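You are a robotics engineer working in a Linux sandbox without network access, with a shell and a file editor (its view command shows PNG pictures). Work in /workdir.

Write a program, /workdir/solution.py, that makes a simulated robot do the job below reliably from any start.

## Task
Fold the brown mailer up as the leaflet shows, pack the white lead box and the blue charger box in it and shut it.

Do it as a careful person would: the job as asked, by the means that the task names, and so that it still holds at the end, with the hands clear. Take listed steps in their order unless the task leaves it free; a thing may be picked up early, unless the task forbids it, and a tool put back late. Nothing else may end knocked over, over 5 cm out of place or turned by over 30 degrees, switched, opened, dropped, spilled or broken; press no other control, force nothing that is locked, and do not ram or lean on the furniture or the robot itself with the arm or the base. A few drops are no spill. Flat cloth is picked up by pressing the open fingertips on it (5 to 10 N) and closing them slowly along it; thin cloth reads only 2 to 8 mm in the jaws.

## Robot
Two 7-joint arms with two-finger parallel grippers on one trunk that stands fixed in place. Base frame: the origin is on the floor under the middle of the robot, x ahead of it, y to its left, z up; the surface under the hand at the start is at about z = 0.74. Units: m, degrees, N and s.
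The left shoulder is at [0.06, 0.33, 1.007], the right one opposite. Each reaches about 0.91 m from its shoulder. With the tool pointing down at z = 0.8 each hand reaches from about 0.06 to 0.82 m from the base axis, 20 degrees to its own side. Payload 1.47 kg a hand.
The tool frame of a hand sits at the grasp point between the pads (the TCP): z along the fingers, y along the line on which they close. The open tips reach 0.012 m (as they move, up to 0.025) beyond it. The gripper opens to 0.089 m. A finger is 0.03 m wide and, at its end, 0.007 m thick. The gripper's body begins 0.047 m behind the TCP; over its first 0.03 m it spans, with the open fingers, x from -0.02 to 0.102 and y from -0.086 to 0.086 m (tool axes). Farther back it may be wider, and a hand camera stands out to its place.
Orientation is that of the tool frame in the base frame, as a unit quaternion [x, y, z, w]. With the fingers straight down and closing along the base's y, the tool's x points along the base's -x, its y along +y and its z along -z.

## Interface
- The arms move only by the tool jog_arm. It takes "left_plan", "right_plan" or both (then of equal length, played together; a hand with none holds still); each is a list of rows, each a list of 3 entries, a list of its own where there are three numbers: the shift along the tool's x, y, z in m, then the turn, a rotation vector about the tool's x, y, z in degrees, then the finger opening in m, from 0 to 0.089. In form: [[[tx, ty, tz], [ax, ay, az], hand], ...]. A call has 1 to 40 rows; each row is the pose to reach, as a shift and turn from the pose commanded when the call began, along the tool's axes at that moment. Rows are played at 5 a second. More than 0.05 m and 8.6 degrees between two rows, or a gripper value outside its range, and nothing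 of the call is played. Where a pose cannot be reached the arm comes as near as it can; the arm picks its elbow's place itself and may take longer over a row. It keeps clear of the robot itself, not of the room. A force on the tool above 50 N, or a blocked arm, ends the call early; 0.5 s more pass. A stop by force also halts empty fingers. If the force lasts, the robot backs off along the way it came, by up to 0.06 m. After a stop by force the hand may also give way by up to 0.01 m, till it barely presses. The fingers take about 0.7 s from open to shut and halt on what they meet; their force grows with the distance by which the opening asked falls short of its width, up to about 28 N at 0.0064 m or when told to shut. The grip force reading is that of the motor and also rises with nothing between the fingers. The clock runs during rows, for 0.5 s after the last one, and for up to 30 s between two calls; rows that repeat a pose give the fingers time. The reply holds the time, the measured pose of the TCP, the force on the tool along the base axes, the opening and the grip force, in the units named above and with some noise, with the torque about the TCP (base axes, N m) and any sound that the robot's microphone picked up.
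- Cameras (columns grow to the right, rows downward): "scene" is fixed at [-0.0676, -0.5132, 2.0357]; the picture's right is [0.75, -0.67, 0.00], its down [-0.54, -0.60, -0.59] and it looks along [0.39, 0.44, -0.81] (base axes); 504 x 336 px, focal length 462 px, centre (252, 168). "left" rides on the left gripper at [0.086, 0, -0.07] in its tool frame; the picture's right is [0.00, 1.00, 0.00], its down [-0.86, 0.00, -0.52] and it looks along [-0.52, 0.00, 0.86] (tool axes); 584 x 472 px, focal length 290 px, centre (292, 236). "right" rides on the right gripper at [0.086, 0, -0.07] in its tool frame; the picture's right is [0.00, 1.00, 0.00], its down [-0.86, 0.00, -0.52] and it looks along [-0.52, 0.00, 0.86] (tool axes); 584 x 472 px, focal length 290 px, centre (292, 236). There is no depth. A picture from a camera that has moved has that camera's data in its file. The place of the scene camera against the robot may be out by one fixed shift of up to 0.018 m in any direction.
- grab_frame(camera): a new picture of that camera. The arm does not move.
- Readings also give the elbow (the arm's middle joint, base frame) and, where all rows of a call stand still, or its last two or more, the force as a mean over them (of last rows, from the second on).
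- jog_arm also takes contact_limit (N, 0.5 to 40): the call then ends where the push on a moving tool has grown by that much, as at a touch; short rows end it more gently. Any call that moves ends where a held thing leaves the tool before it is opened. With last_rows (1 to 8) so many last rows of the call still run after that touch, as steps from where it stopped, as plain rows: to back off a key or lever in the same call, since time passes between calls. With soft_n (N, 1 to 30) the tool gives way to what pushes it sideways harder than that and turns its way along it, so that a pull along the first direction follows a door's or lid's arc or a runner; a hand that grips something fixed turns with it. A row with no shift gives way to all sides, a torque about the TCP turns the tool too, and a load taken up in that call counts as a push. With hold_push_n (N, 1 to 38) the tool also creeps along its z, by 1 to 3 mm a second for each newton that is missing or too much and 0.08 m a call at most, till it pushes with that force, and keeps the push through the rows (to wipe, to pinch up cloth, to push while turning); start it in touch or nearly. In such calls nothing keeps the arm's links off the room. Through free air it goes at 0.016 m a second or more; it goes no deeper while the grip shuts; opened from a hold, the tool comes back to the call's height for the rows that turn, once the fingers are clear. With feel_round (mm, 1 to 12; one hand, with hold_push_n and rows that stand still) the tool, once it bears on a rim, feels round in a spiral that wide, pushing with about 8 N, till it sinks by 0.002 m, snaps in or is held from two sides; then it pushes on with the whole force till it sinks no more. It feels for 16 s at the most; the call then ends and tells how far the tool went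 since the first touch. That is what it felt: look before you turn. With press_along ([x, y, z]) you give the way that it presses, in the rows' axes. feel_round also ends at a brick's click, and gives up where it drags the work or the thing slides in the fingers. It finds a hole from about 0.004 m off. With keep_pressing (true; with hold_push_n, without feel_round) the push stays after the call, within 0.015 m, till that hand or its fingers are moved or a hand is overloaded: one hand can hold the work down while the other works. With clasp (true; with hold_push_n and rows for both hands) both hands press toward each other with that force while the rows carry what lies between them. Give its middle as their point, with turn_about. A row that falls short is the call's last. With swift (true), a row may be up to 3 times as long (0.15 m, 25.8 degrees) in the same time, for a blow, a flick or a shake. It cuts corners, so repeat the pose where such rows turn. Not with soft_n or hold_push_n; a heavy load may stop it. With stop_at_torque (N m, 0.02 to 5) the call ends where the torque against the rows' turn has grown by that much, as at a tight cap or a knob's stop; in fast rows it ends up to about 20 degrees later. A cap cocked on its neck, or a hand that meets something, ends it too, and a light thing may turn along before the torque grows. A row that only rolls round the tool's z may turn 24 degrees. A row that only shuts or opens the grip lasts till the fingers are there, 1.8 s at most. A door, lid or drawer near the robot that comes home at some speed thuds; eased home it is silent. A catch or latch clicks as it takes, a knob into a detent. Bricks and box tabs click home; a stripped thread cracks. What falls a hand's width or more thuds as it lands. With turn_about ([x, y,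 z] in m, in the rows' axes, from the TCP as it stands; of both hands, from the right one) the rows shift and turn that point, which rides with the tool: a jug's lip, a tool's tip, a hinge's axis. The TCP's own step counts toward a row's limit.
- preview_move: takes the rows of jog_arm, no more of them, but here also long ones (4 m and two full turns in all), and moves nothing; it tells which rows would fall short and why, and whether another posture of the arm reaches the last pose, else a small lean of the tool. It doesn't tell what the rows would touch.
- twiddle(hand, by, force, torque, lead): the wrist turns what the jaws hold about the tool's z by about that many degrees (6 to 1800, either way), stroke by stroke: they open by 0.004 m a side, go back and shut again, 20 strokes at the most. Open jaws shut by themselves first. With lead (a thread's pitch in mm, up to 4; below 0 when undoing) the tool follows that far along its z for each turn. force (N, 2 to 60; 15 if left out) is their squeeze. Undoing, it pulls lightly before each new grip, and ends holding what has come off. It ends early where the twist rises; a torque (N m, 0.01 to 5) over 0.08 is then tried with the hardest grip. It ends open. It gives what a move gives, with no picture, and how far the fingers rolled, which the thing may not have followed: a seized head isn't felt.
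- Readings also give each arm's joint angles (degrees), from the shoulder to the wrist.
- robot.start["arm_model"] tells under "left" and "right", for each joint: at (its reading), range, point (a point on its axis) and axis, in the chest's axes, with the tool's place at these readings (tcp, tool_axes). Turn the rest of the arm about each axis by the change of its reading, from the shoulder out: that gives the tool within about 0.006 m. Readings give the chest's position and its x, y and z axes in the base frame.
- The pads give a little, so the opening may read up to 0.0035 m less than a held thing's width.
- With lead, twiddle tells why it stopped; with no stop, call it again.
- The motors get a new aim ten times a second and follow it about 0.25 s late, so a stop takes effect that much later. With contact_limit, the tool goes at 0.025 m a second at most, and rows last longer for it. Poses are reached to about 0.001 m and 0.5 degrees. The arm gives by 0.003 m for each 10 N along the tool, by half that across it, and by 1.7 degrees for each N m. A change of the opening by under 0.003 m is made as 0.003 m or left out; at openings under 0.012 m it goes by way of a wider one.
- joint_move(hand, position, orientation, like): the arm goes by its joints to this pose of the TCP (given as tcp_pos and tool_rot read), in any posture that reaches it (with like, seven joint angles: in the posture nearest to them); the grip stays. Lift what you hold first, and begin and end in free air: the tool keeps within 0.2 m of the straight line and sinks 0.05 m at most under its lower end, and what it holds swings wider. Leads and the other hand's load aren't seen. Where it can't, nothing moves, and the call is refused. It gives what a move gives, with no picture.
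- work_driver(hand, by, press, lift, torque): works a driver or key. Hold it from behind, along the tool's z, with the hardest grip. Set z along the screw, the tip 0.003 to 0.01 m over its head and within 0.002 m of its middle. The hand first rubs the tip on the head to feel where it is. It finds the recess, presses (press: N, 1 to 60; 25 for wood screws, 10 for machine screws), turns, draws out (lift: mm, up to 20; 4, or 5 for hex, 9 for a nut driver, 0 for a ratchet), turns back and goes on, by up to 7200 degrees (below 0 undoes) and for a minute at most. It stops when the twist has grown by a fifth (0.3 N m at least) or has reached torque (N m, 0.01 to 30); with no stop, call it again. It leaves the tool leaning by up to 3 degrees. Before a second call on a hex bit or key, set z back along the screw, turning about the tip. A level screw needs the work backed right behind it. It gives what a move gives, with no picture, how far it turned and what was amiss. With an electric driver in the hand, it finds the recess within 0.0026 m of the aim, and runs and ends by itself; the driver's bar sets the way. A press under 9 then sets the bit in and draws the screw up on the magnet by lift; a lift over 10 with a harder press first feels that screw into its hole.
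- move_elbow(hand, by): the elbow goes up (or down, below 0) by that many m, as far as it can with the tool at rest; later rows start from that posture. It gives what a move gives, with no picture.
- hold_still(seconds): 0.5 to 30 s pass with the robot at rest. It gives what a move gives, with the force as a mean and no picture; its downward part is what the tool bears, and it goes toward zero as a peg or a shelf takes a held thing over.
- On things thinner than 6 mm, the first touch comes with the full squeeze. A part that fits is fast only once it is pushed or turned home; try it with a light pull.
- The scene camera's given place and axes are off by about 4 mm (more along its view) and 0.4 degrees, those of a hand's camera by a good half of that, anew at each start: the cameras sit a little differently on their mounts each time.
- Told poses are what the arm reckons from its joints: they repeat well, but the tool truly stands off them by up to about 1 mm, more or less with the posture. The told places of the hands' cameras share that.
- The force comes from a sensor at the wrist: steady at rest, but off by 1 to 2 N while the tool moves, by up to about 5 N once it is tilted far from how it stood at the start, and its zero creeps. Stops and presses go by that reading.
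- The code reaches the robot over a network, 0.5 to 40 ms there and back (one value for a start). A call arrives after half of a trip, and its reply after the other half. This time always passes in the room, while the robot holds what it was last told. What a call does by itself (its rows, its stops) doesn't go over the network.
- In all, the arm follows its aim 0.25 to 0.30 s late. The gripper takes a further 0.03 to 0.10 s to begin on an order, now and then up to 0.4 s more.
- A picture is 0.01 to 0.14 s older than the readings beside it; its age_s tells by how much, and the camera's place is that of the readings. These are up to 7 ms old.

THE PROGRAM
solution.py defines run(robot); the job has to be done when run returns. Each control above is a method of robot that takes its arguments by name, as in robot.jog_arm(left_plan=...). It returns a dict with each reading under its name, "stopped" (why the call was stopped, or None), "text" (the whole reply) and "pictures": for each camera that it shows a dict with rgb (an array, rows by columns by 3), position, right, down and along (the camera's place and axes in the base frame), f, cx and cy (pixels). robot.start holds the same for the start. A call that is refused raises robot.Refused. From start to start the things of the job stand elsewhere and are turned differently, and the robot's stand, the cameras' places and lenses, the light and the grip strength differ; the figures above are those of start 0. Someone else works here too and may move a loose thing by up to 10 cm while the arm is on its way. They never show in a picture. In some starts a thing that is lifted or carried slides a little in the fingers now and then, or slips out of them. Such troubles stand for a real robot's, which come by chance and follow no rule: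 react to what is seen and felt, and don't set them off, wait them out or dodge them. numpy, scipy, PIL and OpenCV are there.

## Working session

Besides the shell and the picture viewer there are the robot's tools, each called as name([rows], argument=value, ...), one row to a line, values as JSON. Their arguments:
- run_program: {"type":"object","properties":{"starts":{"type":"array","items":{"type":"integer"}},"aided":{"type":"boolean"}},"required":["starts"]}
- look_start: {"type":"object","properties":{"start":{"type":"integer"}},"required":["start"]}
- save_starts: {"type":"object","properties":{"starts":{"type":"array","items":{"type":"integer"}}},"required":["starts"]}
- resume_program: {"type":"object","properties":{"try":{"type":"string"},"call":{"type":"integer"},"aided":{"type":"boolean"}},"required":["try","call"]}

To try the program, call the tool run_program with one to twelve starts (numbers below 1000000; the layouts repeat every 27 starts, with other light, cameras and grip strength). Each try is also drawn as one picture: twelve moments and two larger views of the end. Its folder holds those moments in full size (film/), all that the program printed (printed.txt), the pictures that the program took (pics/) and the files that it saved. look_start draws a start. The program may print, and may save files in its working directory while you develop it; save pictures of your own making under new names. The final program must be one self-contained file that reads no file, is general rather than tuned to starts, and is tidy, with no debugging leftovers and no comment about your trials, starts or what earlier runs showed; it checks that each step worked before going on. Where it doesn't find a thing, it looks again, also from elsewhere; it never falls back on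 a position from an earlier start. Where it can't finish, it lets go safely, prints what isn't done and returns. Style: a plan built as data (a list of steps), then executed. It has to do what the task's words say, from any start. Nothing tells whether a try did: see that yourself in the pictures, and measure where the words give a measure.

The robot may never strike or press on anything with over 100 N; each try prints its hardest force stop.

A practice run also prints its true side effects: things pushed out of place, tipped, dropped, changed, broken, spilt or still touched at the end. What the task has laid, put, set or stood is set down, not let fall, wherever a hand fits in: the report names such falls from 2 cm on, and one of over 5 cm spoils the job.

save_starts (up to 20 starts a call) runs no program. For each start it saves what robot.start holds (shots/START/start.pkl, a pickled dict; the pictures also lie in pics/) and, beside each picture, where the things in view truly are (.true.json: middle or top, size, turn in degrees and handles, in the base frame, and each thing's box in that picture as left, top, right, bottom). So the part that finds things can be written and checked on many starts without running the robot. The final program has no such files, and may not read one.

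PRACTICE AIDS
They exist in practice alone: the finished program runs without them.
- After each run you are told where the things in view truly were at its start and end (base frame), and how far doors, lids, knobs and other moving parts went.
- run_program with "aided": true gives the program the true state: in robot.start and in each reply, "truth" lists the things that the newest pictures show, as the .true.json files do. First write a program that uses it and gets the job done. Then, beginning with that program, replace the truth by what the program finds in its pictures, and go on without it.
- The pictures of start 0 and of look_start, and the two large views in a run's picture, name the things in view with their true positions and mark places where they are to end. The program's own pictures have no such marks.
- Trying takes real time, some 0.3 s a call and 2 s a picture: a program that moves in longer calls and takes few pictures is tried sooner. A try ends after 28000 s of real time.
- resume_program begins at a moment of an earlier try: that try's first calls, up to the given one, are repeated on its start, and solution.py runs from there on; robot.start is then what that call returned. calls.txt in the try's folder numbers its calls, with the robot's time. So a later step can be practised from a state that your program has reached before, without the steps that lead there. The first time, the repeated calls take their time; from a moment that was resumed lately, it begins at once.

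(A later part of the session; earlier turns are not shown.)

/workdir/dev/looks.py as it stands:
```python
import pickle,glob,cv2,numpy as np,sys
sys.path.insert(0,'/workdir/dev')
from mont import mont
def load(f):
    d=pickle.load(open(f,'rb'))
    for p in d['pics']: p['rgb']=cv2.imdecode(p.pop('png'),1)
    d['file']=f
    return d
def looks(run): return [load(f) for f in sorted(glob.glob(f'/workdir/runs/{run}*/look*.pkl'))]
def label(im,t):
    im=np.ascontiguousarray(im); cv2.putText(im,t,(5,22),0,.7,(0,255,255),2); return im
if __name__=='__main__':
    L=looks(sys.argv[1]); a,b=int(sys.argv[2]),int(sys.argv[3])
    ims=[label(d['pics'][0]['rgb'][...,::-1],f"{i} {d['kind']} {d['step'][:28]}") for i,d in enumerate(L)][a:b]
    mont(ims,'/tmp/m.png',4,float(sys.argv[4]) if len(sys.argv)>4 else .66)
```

run_program(starts=[18,19,20,21])

```text
start 18: the program ran to its end; ended at 1202 s after 528 calls; force stops 0; side effects: none; picture: runs/097_start18/film.png
truly, at the start (base frame, m): brown mailer middle [0.526, -0.081, 0.741], turned -62.0 degrees; white lead box middle [0.571, 0.373, 0.749], turned 80.0 degrees; brown mailer inside top [0.53, -0.079, 0.743], turned -62.0 degrees; blue charger box middle [0.52, -0.347, 0.751], turned 71.0 degrees; brown mailer left inner wall middle [0.431, 0.098, 0.741], turned to 0.0 degrees (shut 90.0, open 0.0); brown mailer left wall top middle [0.448, 0.066, 0.741], turned to 0.0 degrees (shut 90.0, open 0.0); brown mailer left outer wall middle [0.464, 0.035, 0.741], turned to -0.0 degrees (shut 90.0, open 0.0); brown mailer left back ear middle [0.549, 0.069, 0.741], turned to 0.0 degrees (shut 90.0, open 0.0); brown mailer front wall middle [0.445, -0.124, 0.741], turned to 0.0 degrees (shut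 90.0, open 0.0); brown mailer right front ear middle [0.503, -0.23, 0.741], turned to -0.0 degrees (shut 90.0, open 0.0); brown mailer left front ear middle [0.389, -0.016, 0.741], turned to -0.0 degrees (shut 90.0, open 0.0); brown mailer left lid wing middle [0.634, 0.103, 0.741], turned to 0.0 degrees (shut 90.0, open 0.0); brown mailer right outer wall middle [0.588, -0.196, 0.741], turned to -0.0 degrees (shut 90.0, open 0.0); brown mailer right wall top middle [0.604, -0.228, 0.741], turned to 0.0 degrees (shut 90.0, open 0.0); brown mailer back wall middle [0.607, -0.038, 0.741], turned to -0.0 degrees (shut 90.0, open 0.0); brown mailer right inner wall middle [0.621, -0.259, 0.741], turned to 0.0 degrees (shut 90.0, open 0.0)
truly, at the end (base frame, m): brown mailer right wall top middle [0.431, -0.098, 0.807], turned to 87.0 degrees (shut 90.0, open 0.0); brown mailer left wall top middle [0.43, 0.092, 0.807], turned to 82.2 degrees (shut 90.0, open 0.0); brown mailer right outer wall middle [0.431, -0.101, 0.774], turned to 89.6 degrees (shut 90.0, open 0.0); brown mailer left outer wall middle [0.43, 0.096, 0.774], turned to 89.6 degrees (shut 90.0, open 0.0); brown mailer right inner wall middle [0.431, -0.094, 0.775], turned to 92.4 degrees (shut 90.0, open 0.0); brown mailer right lid wing middle [0.432, -0.09, 0.78], turned to 89.8 degrees (shut 90.0, open 0.0); brown mailer left inner wall middle [0.43, 0.089, 0.775], turned to 97.1 degrees (shut 90.0, open 0.0); brown mailer left lid wing middle [0.43, 0.084, 0.78], turned to 89.6 degrees (shut 90.0, open 0.0); brown mailer lid middle [0.431, -0.003, 0.804], turned to 91.1 degrees (shut 90.0, open 0.0); brown mailer back wall middle [0.489, -0.002, 0.774], turned to 91.1 degrees (shut 90.0, open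 0.0); brown mailer tuck flap middle [0.374, -0.003, 0.773], turned to 88.5 degrees (shut 90.0, open 0.0); brown mailer front wall middle [0.371, -0.003, 0.774], turned to 89.3 degrees (shut 90.0, open 0.0); blue t-shirt middle [0.656, 0.603, 0.784], its own corners (two of the hem, then the upper outer ends) [[0.563, 0.595, 0.743], [0.667, 0.621, 0.742], [0.576, 0.478, 0.752], [0.588, 0.662, 0.741]], the middle of its top edge [0.766, 0.572, 0.744], 12% lying open
truly, parts that move: brown mailer left inner wall turns from 90 (shut) to 0 (open) degrees: 0 at the start, 0 to 135.5 on the way, 97.1 at the end; brown mailer left wall top turns from 90 (shut) to 0 (open) degrees: 0 at the start, -0.1 to 87.1 on the way, 82.2 at the end; brown mailer left outer wall turns from 90 (shut) to 0 (open) degrees: -0 at the start, -1.9 to 97.8 on the way, 89.6 at the end; brown mailer left back ear turns from 90 (shut) to 0 (open) degrees: 0 at the start, -1.4 to 149 on the way, 89.5 at the end; brown mailer front wall turns from 90 (shut) to 0 (open) degrees: 0 at the start, 0 to 135.9 on the way, 89.3 at the end; brown mailer right front ear turns from 90 (shut) to 0 (open) degrees: -0 at the start, -2.9 to 148.7 on the way, 89.5 at the end; brown mailer left front ear turns from 90 (shut) to 0 (open) degrees: -0 at the start, -2.9 to 148.9 on the way, 89.5 at the end; brown mailer left lid wing turns from 90 (shut) to 0 (open) degrees: 0 at the start, 0 to 153.7 on the way, 89.6 at the end
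Could not make room on the right: the box slipped out of the fingers
Could not turn in the right wing: it found no way there; nothing moved
The mailer is packed and shut.

start 19: the program ran to its end; ended at 1126 s after 494 calls; force stops 0; side effects: none; picture: runs/097_start19/film.png
truly, at the start (base frame, m): brown mailer middle [0.437, -0.025, 0.741], turned -95.0 degrees; white lead box middle [0.486, 0.322, 0.749], turned -161.0 degrees; brown mailer inside top [0.441, -0.025, 0.743], turned -95.0 degrees; blue charger box middle [0.461, -0.345, 0.751], turned 157.0 degrees; brown mailer left wall top middle [0.45, 0.141, 0.741], turned to 0.0 degrees (shut 90.0, open 0.0); brown mailer left inner wall middle [0.453, 0.177, 0.741], turned to 0.0 degrees (shut 90.0, open 0.0); brown mailer left outer wall middle [0.447, 0.106, 0.741], turned to -0.0 degrees (shut 90.0, open 0.0); brown mailer left front ear middle [0.357, 0.103, 0.741], turned to -0.0 degrees (shut 90.0, open 0.0); brown mailer left back ear middle [0.536, 0.089, 0.741], turned to 0.0 degrees (shut 90.0, open 0.0); brown mailer right inner wall middle [0.42, -0.226, 0.741], turned to 0.0 degrees (shut 90.0, open 0.0); brown mailer right back ear middle [0.517, -0.153, 0.741], turned to 0.0 degrees (shut 90.0, open 0.0); brown mailer right lid wing middle [0.609, -0.15, 0.741], turned to 0.0 degrees (shut 90.0, open 0.0); brown mailer right wall top middle [0.423, -0.191, 0.741], turned to 0.0 degrees (shut 90.0, open 0.0); brown mailer front wall middle [0.346, -0.018, 0.741], turned to 0.0 degrees (shut 90.0, open 0.0); brown mailer back wall middle [0.528, -0.032, 0.741], turned to -0.0 degrees (shut 90.0, open 0.0); brown mailer left lid wing middle [0.627, 0.071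, 0.741], turned to 0.0 degrees (shut 90.0, open 0.0)
truly, at the end (base frame, m): brown mailer right wall top middle [0.416, -0.093, 0.807], turned to 86.5 degrees (shut 90.0, open 0.0); brown mailer left wall top middle [0.421, 0.097, 0.807], turned to 85.2 degrees (shut 90.0, open 0.0); brown mailer right outer wall middle [0.416, -0.096, 0.774], turned to 89.6 degrees (shut 90.0, open 0.0); brown mailer left outer wall middle [0.421, 0.101, 0.774], turned to 89.6 degrees (shut 90.0, open 0.0); brown mailer right inner wall middle [0.416, -0.089, 0.775], turned to 92.9 degrees (shut 90.0, open 0.0); brown mailer right lid wing middle [0.417, -0.085, 0.78], turned to 89.2 degrees (shut 90.0, open 0.0); brown mailer left inner wall middle [0.421, 0.093, 0.775], turned to 94.1 degrees (shut 90.0, open 0.0); brown mailer left lid wing middle [0.421, 0.089, 0.78], turned to 89.5 degrees (shut 90.0, open 0.0); brown mailer lid middle [0.419, 0.002, 0.804], turned to 91.1 degrees (shut 90.0, open 0.0); brown mailer back wall middle [0.477, 0.001, 0.774], turned to 91.1 degrees (shut 90.0, open 0.0); brown mailer tuck flap middle [0.362, 0.003, 0.773], turned to 88.5 degrees (shut 90.0, open 0.0); brown mailer front wall middle [0.359, 0.003, 0.774], turned to 89.3 degrees (shut 90.0, open 0.0); blue t-shirt middle [0.607, 0.553, 0.784], its own corners (two of the hem, then the upper outer ends) [[0.513, 0.545, 0.743], [0.617, 0.571, 0.742], [0.526, 0.428, 0.752], [0.539, 0.612, 0.741]], the middle of its top edge [0.716, 0.521, 0.744], 12% lying open
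truly, parts that move: brown mailer left wall top turns from 90 (shut) to 0 (open) degrees: 0 at the start, -0.4 to 89.6 on the way, 85.2 at the end; brown mailer left inner wall turns from 90 (shut) to 0 (open) degrees: 0 at the start, 0 to 133.8 on the way, 94.1 at the end; brown mailer left outer wall turns from 90 (shut) to 0 (open) degrees: -0 at the start, -2.1 to 99 on the way, 89.6 at the end; brown mailer left front ear turns from 90 (shut) to 0 (open) degrees: -0 at the start, -0 to 148.7 on the way, 89.5 at the end; brown mailer left back ear turns from 90 (shut) to 0 (open) degrees: 0 at the start, -1.6 to 146.4 on the way, 89.5 at the end; brown mailer right inner wall turns from 90 (shut) to 0 (open) degrees: 0 at the start, 0 to 126.3 on the way, 92.9 at the end; brown mailer right back ear turns from 90 (shut) to 0 (open) degrees: 0 at the start, -1.8 to 145.4 on the way, 89.5 at the end; brown mailer right lid wing turns from 90 (shut) to 0 (open) degrees: 0 at the start, -0.8 to 153.1 on the way, 89.2 at the end
The mailer is packed and shut.

start 20: the program ran to its end; ended at 1338 s after 639 calls; force stops 0; side effects: none; picture: runs/097_start20/film.png
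truly, at the start (base frame, m): brown mailer middle [0.454, 0.018, 0.741], turned -107.0 degrees; white lead box middle [0.464, 0.294, 0.749], turned 23.0 degrees; brown mailer inside top [0.457, 0.017, 0.743], turned -107.0 degrees; blue charger box middle [0.533, -0.335, 0.751], turned 127.0 degrees; brown mailer left front ear middle [0.404, 0.161, 0.741], turned to -0.0 degrees (shut 90.0, open 0.0); brown mailer left wall top middle [0.504, 0.177, 0.741], turned to 0.0 degrees (shut 90.0, open 0.0); brown mailer left outer wall middle [0.493, 0.143, 0.741], turned to -0.0 degrees (shut 90.0, open 0.0); brown mailer left inner wall middle [0.514, 0.211, 0.741], turned to 0.0 degrees (shut 90.0, open 0.0); brown mailer right wall top middle [0.403, -0.141, 0.741], turned to 0.0 degrees (shut 90.0, open 0.0); brown mailer right outer wall middle [0.414, -0.107, 0.741], turned to -0.0 degrees (shut 90.0, open 0.0); brown mailer right inner wall middle [0.393, -0.175, 0.741], turned to 0.0 degrees (shut 90.0, open 0.0); brown mailer right back ear middle [0.503, -0.125, 0.741], turned to 0.0 degrees (shut 90.0, open 0.0); brown mailer front wall middle [0.366, 0.045, 0.741], turned to 0.0 degrees (shut 90.0, open 0.0); brown mailer right front ear middle [0.331, -0.071, 0.741], turned to -0.0 degrees (shut 90.0, open 0.0); brown mailer left back ear middle [0.576, 0.107, 0.741], turned to 0.0 degrees (shut 90.0, open 0.0); brown mailer right lid wing middle [0.594, -0.143, 0.741], turned to 0.0 degrees (shut 90.0, open 0.0)
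truly, at the end (base frame, m): brown mailer right wall top middle [0.423, -0.097, 0.807], turned to 86.6 degrees (shut 90.0, open 0.0); brown mailer left wall top middle [0.432, 0.094, 0.807], turned to 85.3 degrees (shut 90.0, open 0.0); brown mailer right outer wall middle [0.423, -0.1, 0.774], turned to 89.6 degrees (shut 90.0, open 0.0); brown mailer left outer wall middle [0.432, 0.097, 0.774], turned to 89.6 degrees (shut 90.0, open 0.0); brown mailer right inner wall middle [0.423, -0.093, 0.775], turned to 92.8 degrees (shut 90.0, open 0.0); brown mailer right lid wing middle [0.424, -0.089, 0.78], turned to 89.1 degrees (shut 90.0, open 0.0); brown mailer left inner wall middle [0.432, 0.09, 0.775], turned to 94.1 degrees (shut 90.0, open 0.0); brown mailer left lid wing middle [0.432, 0.086, 0.78], turned to 89.1 degrees (shut 90.0, open 0.0); brown mailer lid middle [0.428, -0.002, 0.804], turned to 91.1 degrees (shut 90.0, open 0.0); brown mailer tuck flap middle [0.371, 0.001, 0.773], turned to 88.5 degrees (shut 90.0, open 0.0); brown mailer front wall middle [0.368, 0.001, 0.774], turned to 89.3 degrees (shut 90.0, open 0.0); brown mailer back wall middle [0.486, -0.004, 0.774], turned to 91.1 degrees (shut 90.0, open 0.0); blue t-shirt middle [0.606, 0.553, 0.784], its own corners (two of the hem, then the upper outer ends) [[0.513, 0.545, 0.743], [0.617, 0.571, 0.742], [0.526, 0.428, 0.752], [0.538, 0.612, 0.741]], the middle of its top edge [0.716, 0.522, 0.744], 12% lying open
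truly, parts that move: brown mailer left front ear turns from 90 (shut) to 0 (open) degrees: -0 at the start, -2.2 to 149.5 on the way, 89.5 at the end; brown mailer left wall top turns from 90 (shut) to 0 (open) degrees: 0 at the start, -0.1 to 89.4 on the way, 85.3 at the end; brown mailer left outer wall turns from 90 (shut) to 0 (open) degrees: -0 at the start, -2.4 to 97.6 on the way, 89.6 at the end; brown mailer left inner wall turns from 90 (shut) to 0 (open) degrees: 0 at the start, 0 to 135.6 on the way, 94.1 at the end; brown mailer right wall top turns from 90 (shut) to 0 (open) degrees: 0 at the start, 0 to 89.5 on the way, 86.6 at the end; brown mailer right outer wall turns from 90 (shut) to 0 (open) degrees: -0 at the start, -0 to 90.5 on the way, 89.6 at the end; brown mailer right inner wall turns from 90 (shut) to 0 (open) degrees: 0 at the start, 0 to 133.6 on the way, 92.8 at the end; brown mailer right back ear turns from 90 (shut) to 0 (open) degrees: 0 at the start, -3.4 to 148 on the way, 89.5 at the end
Could not pack the white lead box: the box slipped out of the fingers
Could not pack the blue charger box: the box slipped out of the fingers
Could not pack the blue charger box: the box slipped out of the fingers
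The mailer is packed and shut.

start 21: the program ran to its end; ended at 1162 s after 512 calls; force stops 0; side effects: none; picture: runs/097_start21/film.png
truly, at the start (base frame, m): brown mailer middle [0.504, -0.188, 0.741], turned -77.0 degrees; white lead box middle [0.571, 0.288, 0.749], turned 59.0 degrees; brown mailer inside top [0.508, -0.187, 0.743], turned -77.0 degrees; blue charger box middle [0.569, -0.482, 0.751], turned -107.0 degrees; brown mailer left inner wall middle [0.457, 0.009, 0.741], turned to 0.0 degrees (shut 90.0, open 0.0); brown mailer left wall top middle [0.465, -0.025, 0.741], turned to 0.0 degrees (shut 90.0, open 0.0); brown mailer left outer wall middle [0.473, -0.06, 0.741], turned to -0.0 degrees (shut 90.0, open 0.0); brown mailer left back ear middle [0.563, -0.049, 0.741], turned to 0.0 degrees (shut 90.0, open 0.0); brown mailer left front ear middle [0.388, -0.09, 0.741], turned to -0.0 degrees (shut 90.0, open 0.0); brown mailer left lid wing middle [0.655, -0.037, 0.741], turned to 0.0 degrees (shut 90.0, open 0.0); brown mailer front wall middle [0.415, -0.209, 0.741], turned to 0.0 degrees (shut 90.0, open 0.0); brown mailer right front ear middle [0.444, -0.326, 0.741], turned to -0.0 degrees (shut 90.0, open 0.0); brown mailer back wall middle [0.593, -0.166, 0.741], turned to -0.0 degrees (shut 90.0, open 0.0); brown mailer right outer wall middle [0.534, -0.315, 0.741], turned to -0.0 degrees (shut 90.0, open 0.0); brown mailer right wall top middle [0.542, -0.35, 0.741], turned to 0.0 degrees (shut 90.0, open 0.0); brown mailer lid middle [0.68, -0.146, 0.741], turned to -0.0 degrees (shut 90.0, open 0.0)
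truly, at the end (base frame, m): brown mailer left wall top middle [0.424, 0.093, 0.807], turned to 84.6 degrees (shut 90.0, open 0.0); brown mailer right wall top middle [0.425, -0.097, 0.807], turned to 87.7 degrees (shut 90.0, open 0.0); brown mailer left outer wall middle [0.424, 0.096, 0.774], turned to 89.6 degrees (shut 90.0, open 0.0); brown mailer right outer wall middle [0.425, -0.101, 0.774], turned to 89.6 degrees (shut 90.0, open 0.0); brown mailer left inner wall middle [0.424, 0.089, 0.775], turned to 94.7 degrees (shut 90.0, open 0.0); brown mailer left lid wing middle [0.424, 0.085, 0.78], turned to 89.7 degrees (shut 90.0, open 0.0); brown mailer right lid wing middle [0.426, -0.09, 0.78], turned to 89.2 degrees (shut 90.0, open 0.0); brown mailer right inner wall middle [0.425, -0.094, 0.775], turned to 91.7 degrees (shut 90.0, open 0.0); brown mailer lid middle [0.425, -0.002, 0.804], turned to 91.1 degrees (shut 90.0, open 0.0); brown mailer tuck flap middle [0.368, -0.003, 0.773], turned to 88.5 degrees (shut 90.0, open 0.0); brown mailer front wall middle [0.365, -0.003, 0.774], turned to 89.3 degrees (shut 90.0, open 0.0); brown mailer back wall middle [0.483, -0.002, 0.774], turned to 91.1 degrees (shut 90.0, open 0.0); blue t-shirt middle [0.656, 0.503, 0.784], its own corners (two of the hem, then the upper outer ends) [[0.563, 0.495, 0.743], [0.667, 0.521, 0.742], [0.576, 0.378, 0.752], [0.588, 0.562, 0.741]], the middle of its top edge [0.766, 0.472, 0.744], 12% lying open
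truly, parts that move: brown mailer left inner wall turns from 90 (shut) to 0 (open) degrees: 0 at the start, 0 to 134.4 on the way, 94.7 at the end; brown mailer left wall top turns from 90 (shut) to 0 (open) degrees: 0 at the start, -0.1 to 88.5 on the way, 84.6 at the end; brown mailer left outer wall turns from 90 (shut) to 0 (open) degrees: -0 at the start, -1 to 99.2 on the way, 89.6 at the end; brown mailer left back ear turns from 90 (shut) to 0 (open) degrees: 0 at the start, -1.6 to 145.5 on the way, 89.5 at the end; brown mailer left front ear turns from 90 (shut) to 0 (open) degrees: -0 at the start, -1.3 to 149.6 on the way, 89.5 at the end; brown mailer left lid wing turns from 90 (shut) to 0 (open) degrees: 0 at the start, 0 to 153.9 on the way, 89.7 at the end; brown mailer front wall turns from 90 (shut) to 0 (open) degrees: 0 at the start, 0 to 134.9 on the way, 89.3 at the end; brown mailer right front ear turns from 90 (shut) to 0 (open) degrees: -0 at the start, -1.3 to 150.5 on the way, 89.5 at the end
The mailer is packed and shut.
```

```bash
cd /workdir && python3 dev/ends.py 097 && cat dev/ends.py
```

```text
import sys,glob,json,cv2,numpy as np
sys.path.insert(0,'/workdir/dev')
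from looks import label,mont
A=[];B=[]
for r in sorted(glob.glob(f'/workdir/runs/{sys.argv[1]}*')):
    fs=sorted(glob.glob(r+'/pics/*.json'))
    J=[json.load(open(f)) for f in fs]
    ins=[f for f,j in zip(fs,J) if 'right' in f and abs(j['position'][1])<.03 and .99<j['position'][2]<1.02]
    A.append(label(cv2.imread(ins[-1][:-4]+'png')[60:330,130:450],r[-7:]))
    B.append(label(cv2.imread(fs[-1][:-4]+'png')[40:310,130:450+134][:,:320] if 0 else cv2.resize(cv2.imread(fs[-1][:-4]+'png'),(320,270)),'end'))
mont(A+B,'/tmp/m.png',len(A),1 if len(A)<5 else .8)
```

View /tmp/m.png

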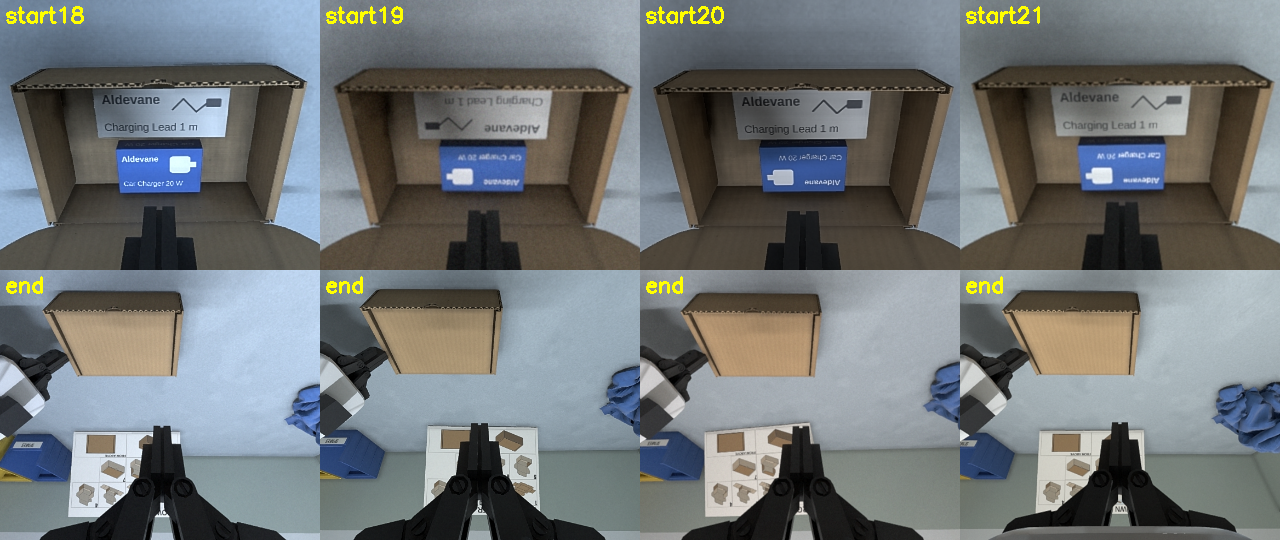

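```bash
cd /workdir && grep -n -i -E "refus|no way" runs/097_start18/calls.txt | cut -c1-400; echo; grep -n -i -E "left the|leaves|slip|thud" runs/097_start*/calls.txt | cut -c1-300; head -3 runs/097_start18/calls.txt | cut -c1-300; cat src/d_arms.py
```

```text
1 2.1 s joint_move
2 3.1 s hold_still
3 3.1 s grab_frame
# ------------------------------------------------------------------ the arms

SHOULDER = np.array([60.0, 330.0])
STATION = pose_at((290, 0, 170), cam=0)


class Arms:
    """Moves the hands through poses given in the mailer's frame."""

    def __init__(self, robot):
        self.robot, self.reply = robot, robot.start
        self.tcp, self.axes, self.cam, self.preload = {}, {}, {}, {}
        self.loaded, self.clicks = False, 0
        self.opening = {hand: self.gap(hand) for hand in HANDS}
        self.set_frame(420, 0, -90)
        for hand in HANDS:
            self.take_reading(hand)
            self.cam[hand] = 90 - self.reply[f'{hand}_joint angles'][6]

    def set_frame(self, x, y, yaw):
        self.origin, self.frame = np.array([x, y, BENCH_Z]), turn(UP, yaw)

    def own_axes(self, hand):
        """The mailer's axes as this hand uses them: mirrored for the left one."""
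        return self.frame * [SIDE[hand], 1, 1]

    def reading(self, hand):
        return (1000 * np.array(self.reply[f'{hand}_tcp_pos']),
                Rotation.from_quat(self.reply[f'{hand}_tool_rot']).as_matrix())

    def take_reading(self, hand):
        self.tcp[hand], self.axes[hand] = self.reading(hand)

    def gap(self, hand):
        return min(89.0, 1000 * self.reply[f'{hand}_opening'])

    def force(self, hand):
        return self.own_axes(hand).T @ self.reply[f'{hand}_contact_force']

    def pose(self, hand):
        """The pose last commanded."""
        own, axes, opening = self.own_axes(hand), self.axes[hand], self.opening[hand]
        tips = own.T @ (self.tcp[hand] + axes[:, 2] * tip_length(opening) - self.origin)
        return pose_from(tips, own.T @ axes * [1, SIDE[hand], 1], self.cam[hand], opening)

    def target(self, hand, pose):
        """TCP, tool axes and opening of a pose in the base frame."""
        own = self.own_axes(hand)
        axes = own @ tool_axes(pose) * [1, SIDE[hand], 1]
        return self.origin + own @ pose[:3] - axes[:, 2] * tip_length(pose[6]), axes, pose[6]

    def row(self, hand, tcp, axes, opening):
        tool = self.axes[hand].T
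        return [(tool @ (tcp - self.tcp[hand]) / 1000).tolist(),
                Rotation.from_matrix(tool @ axes).as_rotvec(degrees=True).tolist(),
                float(np.clip(opening, 0, 89)) / 1000]

    def play(self, targets, **options):
        """Play a list of targets for each hand. True if a touch ended it early."""
        done, count = 0, len(next(iter(targets.values())))
        while done < count:
            part = {hand: rows[done:done + 40] for hand, rows in targets.items()}
            plans = {f'{hand}_plan': [self.row(hand, *row) for row in rows] for hand, rows in part.items()}
            self.reply = self.robot.jog_arm(**plans, **options)
            text, stopped = self.reply['text'], self.reply['stopped']
            self.listen()
            short = 'out of reach' in text
            for hand, rows in part.items():
                self.tcp[hand], self.axes[hand], self.opening[hand] = rows[-1]
                if stopped or short or 'hold_push_n' in options or np.linalg.norm(self.force(hand)) < 1.2:
                    self.take_reading(hand)
            if short:
                raise OutOfReach('a pose is out of reach')
            if not stopped:
                done += 40
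            elif 'held thing left' in text:
                if self.loaded:
                    raise Lost('the box slipped out of the fingers')
                # Card that leaves a pad also ends a call; the path goes on from there.
                done += max(1, int(re.search(r'stopped in row (\d+)', text)[1]) - 2)
            elif 'contact_limit' in options:
                return True
            else:
                raise Trouble('a hand met something hard')
        return False

    def move(self, hand, *way, step=35, **options):
        """Go through these poses in straight pieces. True if a touch ended it early."""
        poses = [self.pose(hand)]
        for pose in way:
            change = pose - poses[-1]
            angle = Rotation.from_matrix(tool_axes(pose).T @ tool_axes(poses[-1])).magnitude()
            rows = max(1, np.linalg.norm(change[:3]) / step, np.linalg.norm(change[3:6]) / 7.5, np.degrees(angle) / 7.5)
            poses += list(np.linspace(poses[-1], pose, int(np.ceil(rows - 0.001)) + 1)[1:])
        self.cam[hand] = poses[-1][5]
        return self.play({hand: [self.target(hand, pose) for pose in poses[1:]]}, **options)

    def ease(self, hand, *way, limit=6):
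        """Go slowly through poses where nothing should push back harder than the limit."""
        if self.move(hand, *way, step=5, contact_limit=limit):
            raise Trouble(f'something is in the way of the {hand} hand')

    def jump(self, hand, pose):
        """Go by the joints to a pose in free air, with the elbow straight above the arm's line."""
        tcp, axes, _ = self.target(hand, opened(pose, self.opening[hand]))
        swing = bearing(tcp[0] - SHOULDER[0], SHOULDER[1] + SIDE[hand] * tcp[1])
        self.reply = self.robot.joint_move(
            hand=hand, position=(tcp / 1000).tolist(), orientation=Rotation.from_matrix(axes).as_quat().tolist(),
            like=[float(swing), 0, 0, 135, 0, 45, float(swing + 90 - pose[5])])
        self.take_reading(hand)
        self.cam[hand] = pose[5]

    def to_station(self, hand, cam=None, via=110):
        """Go out to the side, where the camera has room to swing round to a new bearing."""
        now = self.pose(hand)
        station = np.r_[STATION[:5], min(now[5], 240), 0]
        self.move(hand, moved(now, z=max(0, via - now[2])), station)
        if cam is not None:
            self.jump(hand, np.r_[STATION[:5], min(cam, 240), 0])

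    def travel(self, hand, pose, via=110):
        """Go to the place above a pose, no lower than `via`."""
        cams = self.pose(hand)[5], pose[5]
        elbow_astray = abs(self.reply[f'{hand}_joint angles'][2]) > 35
        if elbow_astray or (min(cams) < 170 and max(cams) > 20 and np.ptp(cams) > 25):
            self.to_station(hand, pose[5], via)
        now = self.pose(hand)
        self.move(hand, moved(now, z=max(0, via - now[2])), moved(pose, z=max(0, via - pose[2])))

    def grip(self, hand, opening):
        self.move(hand, *[opened(self.pose(hand), opening)] * 3)

    def wait(self, seconds):
        self.reply = self.robot.hold_still(seconds=seconds)
        self.listen()

    def listen(self):
        self.clicks += sum(sounds.count('click') for sounds in re.findall('heard:.*', self.reply['text']))

    def pushing(self, hand, direction, newtons):
        """Options for a move that keeps up a push."""
        along = self.axes[hand].T @ self.own_axes(hand) @ direction
        return {'hold_push_n': newtons, 'press_along': along.tolist()}

    def touch_down(self, hand, pose, z=0):
        """Lower the fingers on to a surface near the height z, and tell where it is."""
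        self.move(hand, resting(pose, max(z + 25, 55)))
        self.ease(hand, resting(pose, z + 10), limit=8)
        self.move(hand, resting(pose, z - 5), step=2, contact_limit=2.5)
        return self.pose(hand)[2] - resting(pose)[2]

    def bend(self, hand):
        """How the arm bends under load: a newton down shifts the tips this far along the bench, and the reverse."""
        return 0.27 * unit(self.own_axes(hand).T @ np.r_[SHOULDER * [1, -SIDE[hand]] - self.tcp[hand][:2], 0])

    def press(self, hand, newtons, sideways=(0, 0)):
        """Keep pressing down; a small shift makes up for the bend of the arm."""
        options = dict(self.pushing(hand, -UP, newtons), keep_pressing=True)
        shift = self.bend(hand)[:2] * newtons + 0.6 * np.array(sideways)
        start = self.pose(hand)
        self.move(hand, *[moved(start, *shift * share) for share in ramp(range(10), [3, 7], [0, 1])], **options)
        trim = 0.55 * (self.force(hand)[:2] + sideways)
        if np.linalg.norm(trim) > 1.7:
            self.move(hand, *[moved(self.pose(hand), *trim)] * 3, **options)
            shift = shift + trim
        self.preload[hand] = np.r_[-shift, 0.4 * newtons]

    def rise(self, hand, by):
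        """Go straight up, first taking the bend of a press out of the arm."""
        start, unload = self.pose(hand), self.preload.pop(hand, np.zeros(3))
        ease = [moved(start, *unload * share) for share in (0.3, 0.6, 0.9, 1.2) if unload.any()]
        self.move(hand, *ease, moved(start, *unload + by * UP))
```

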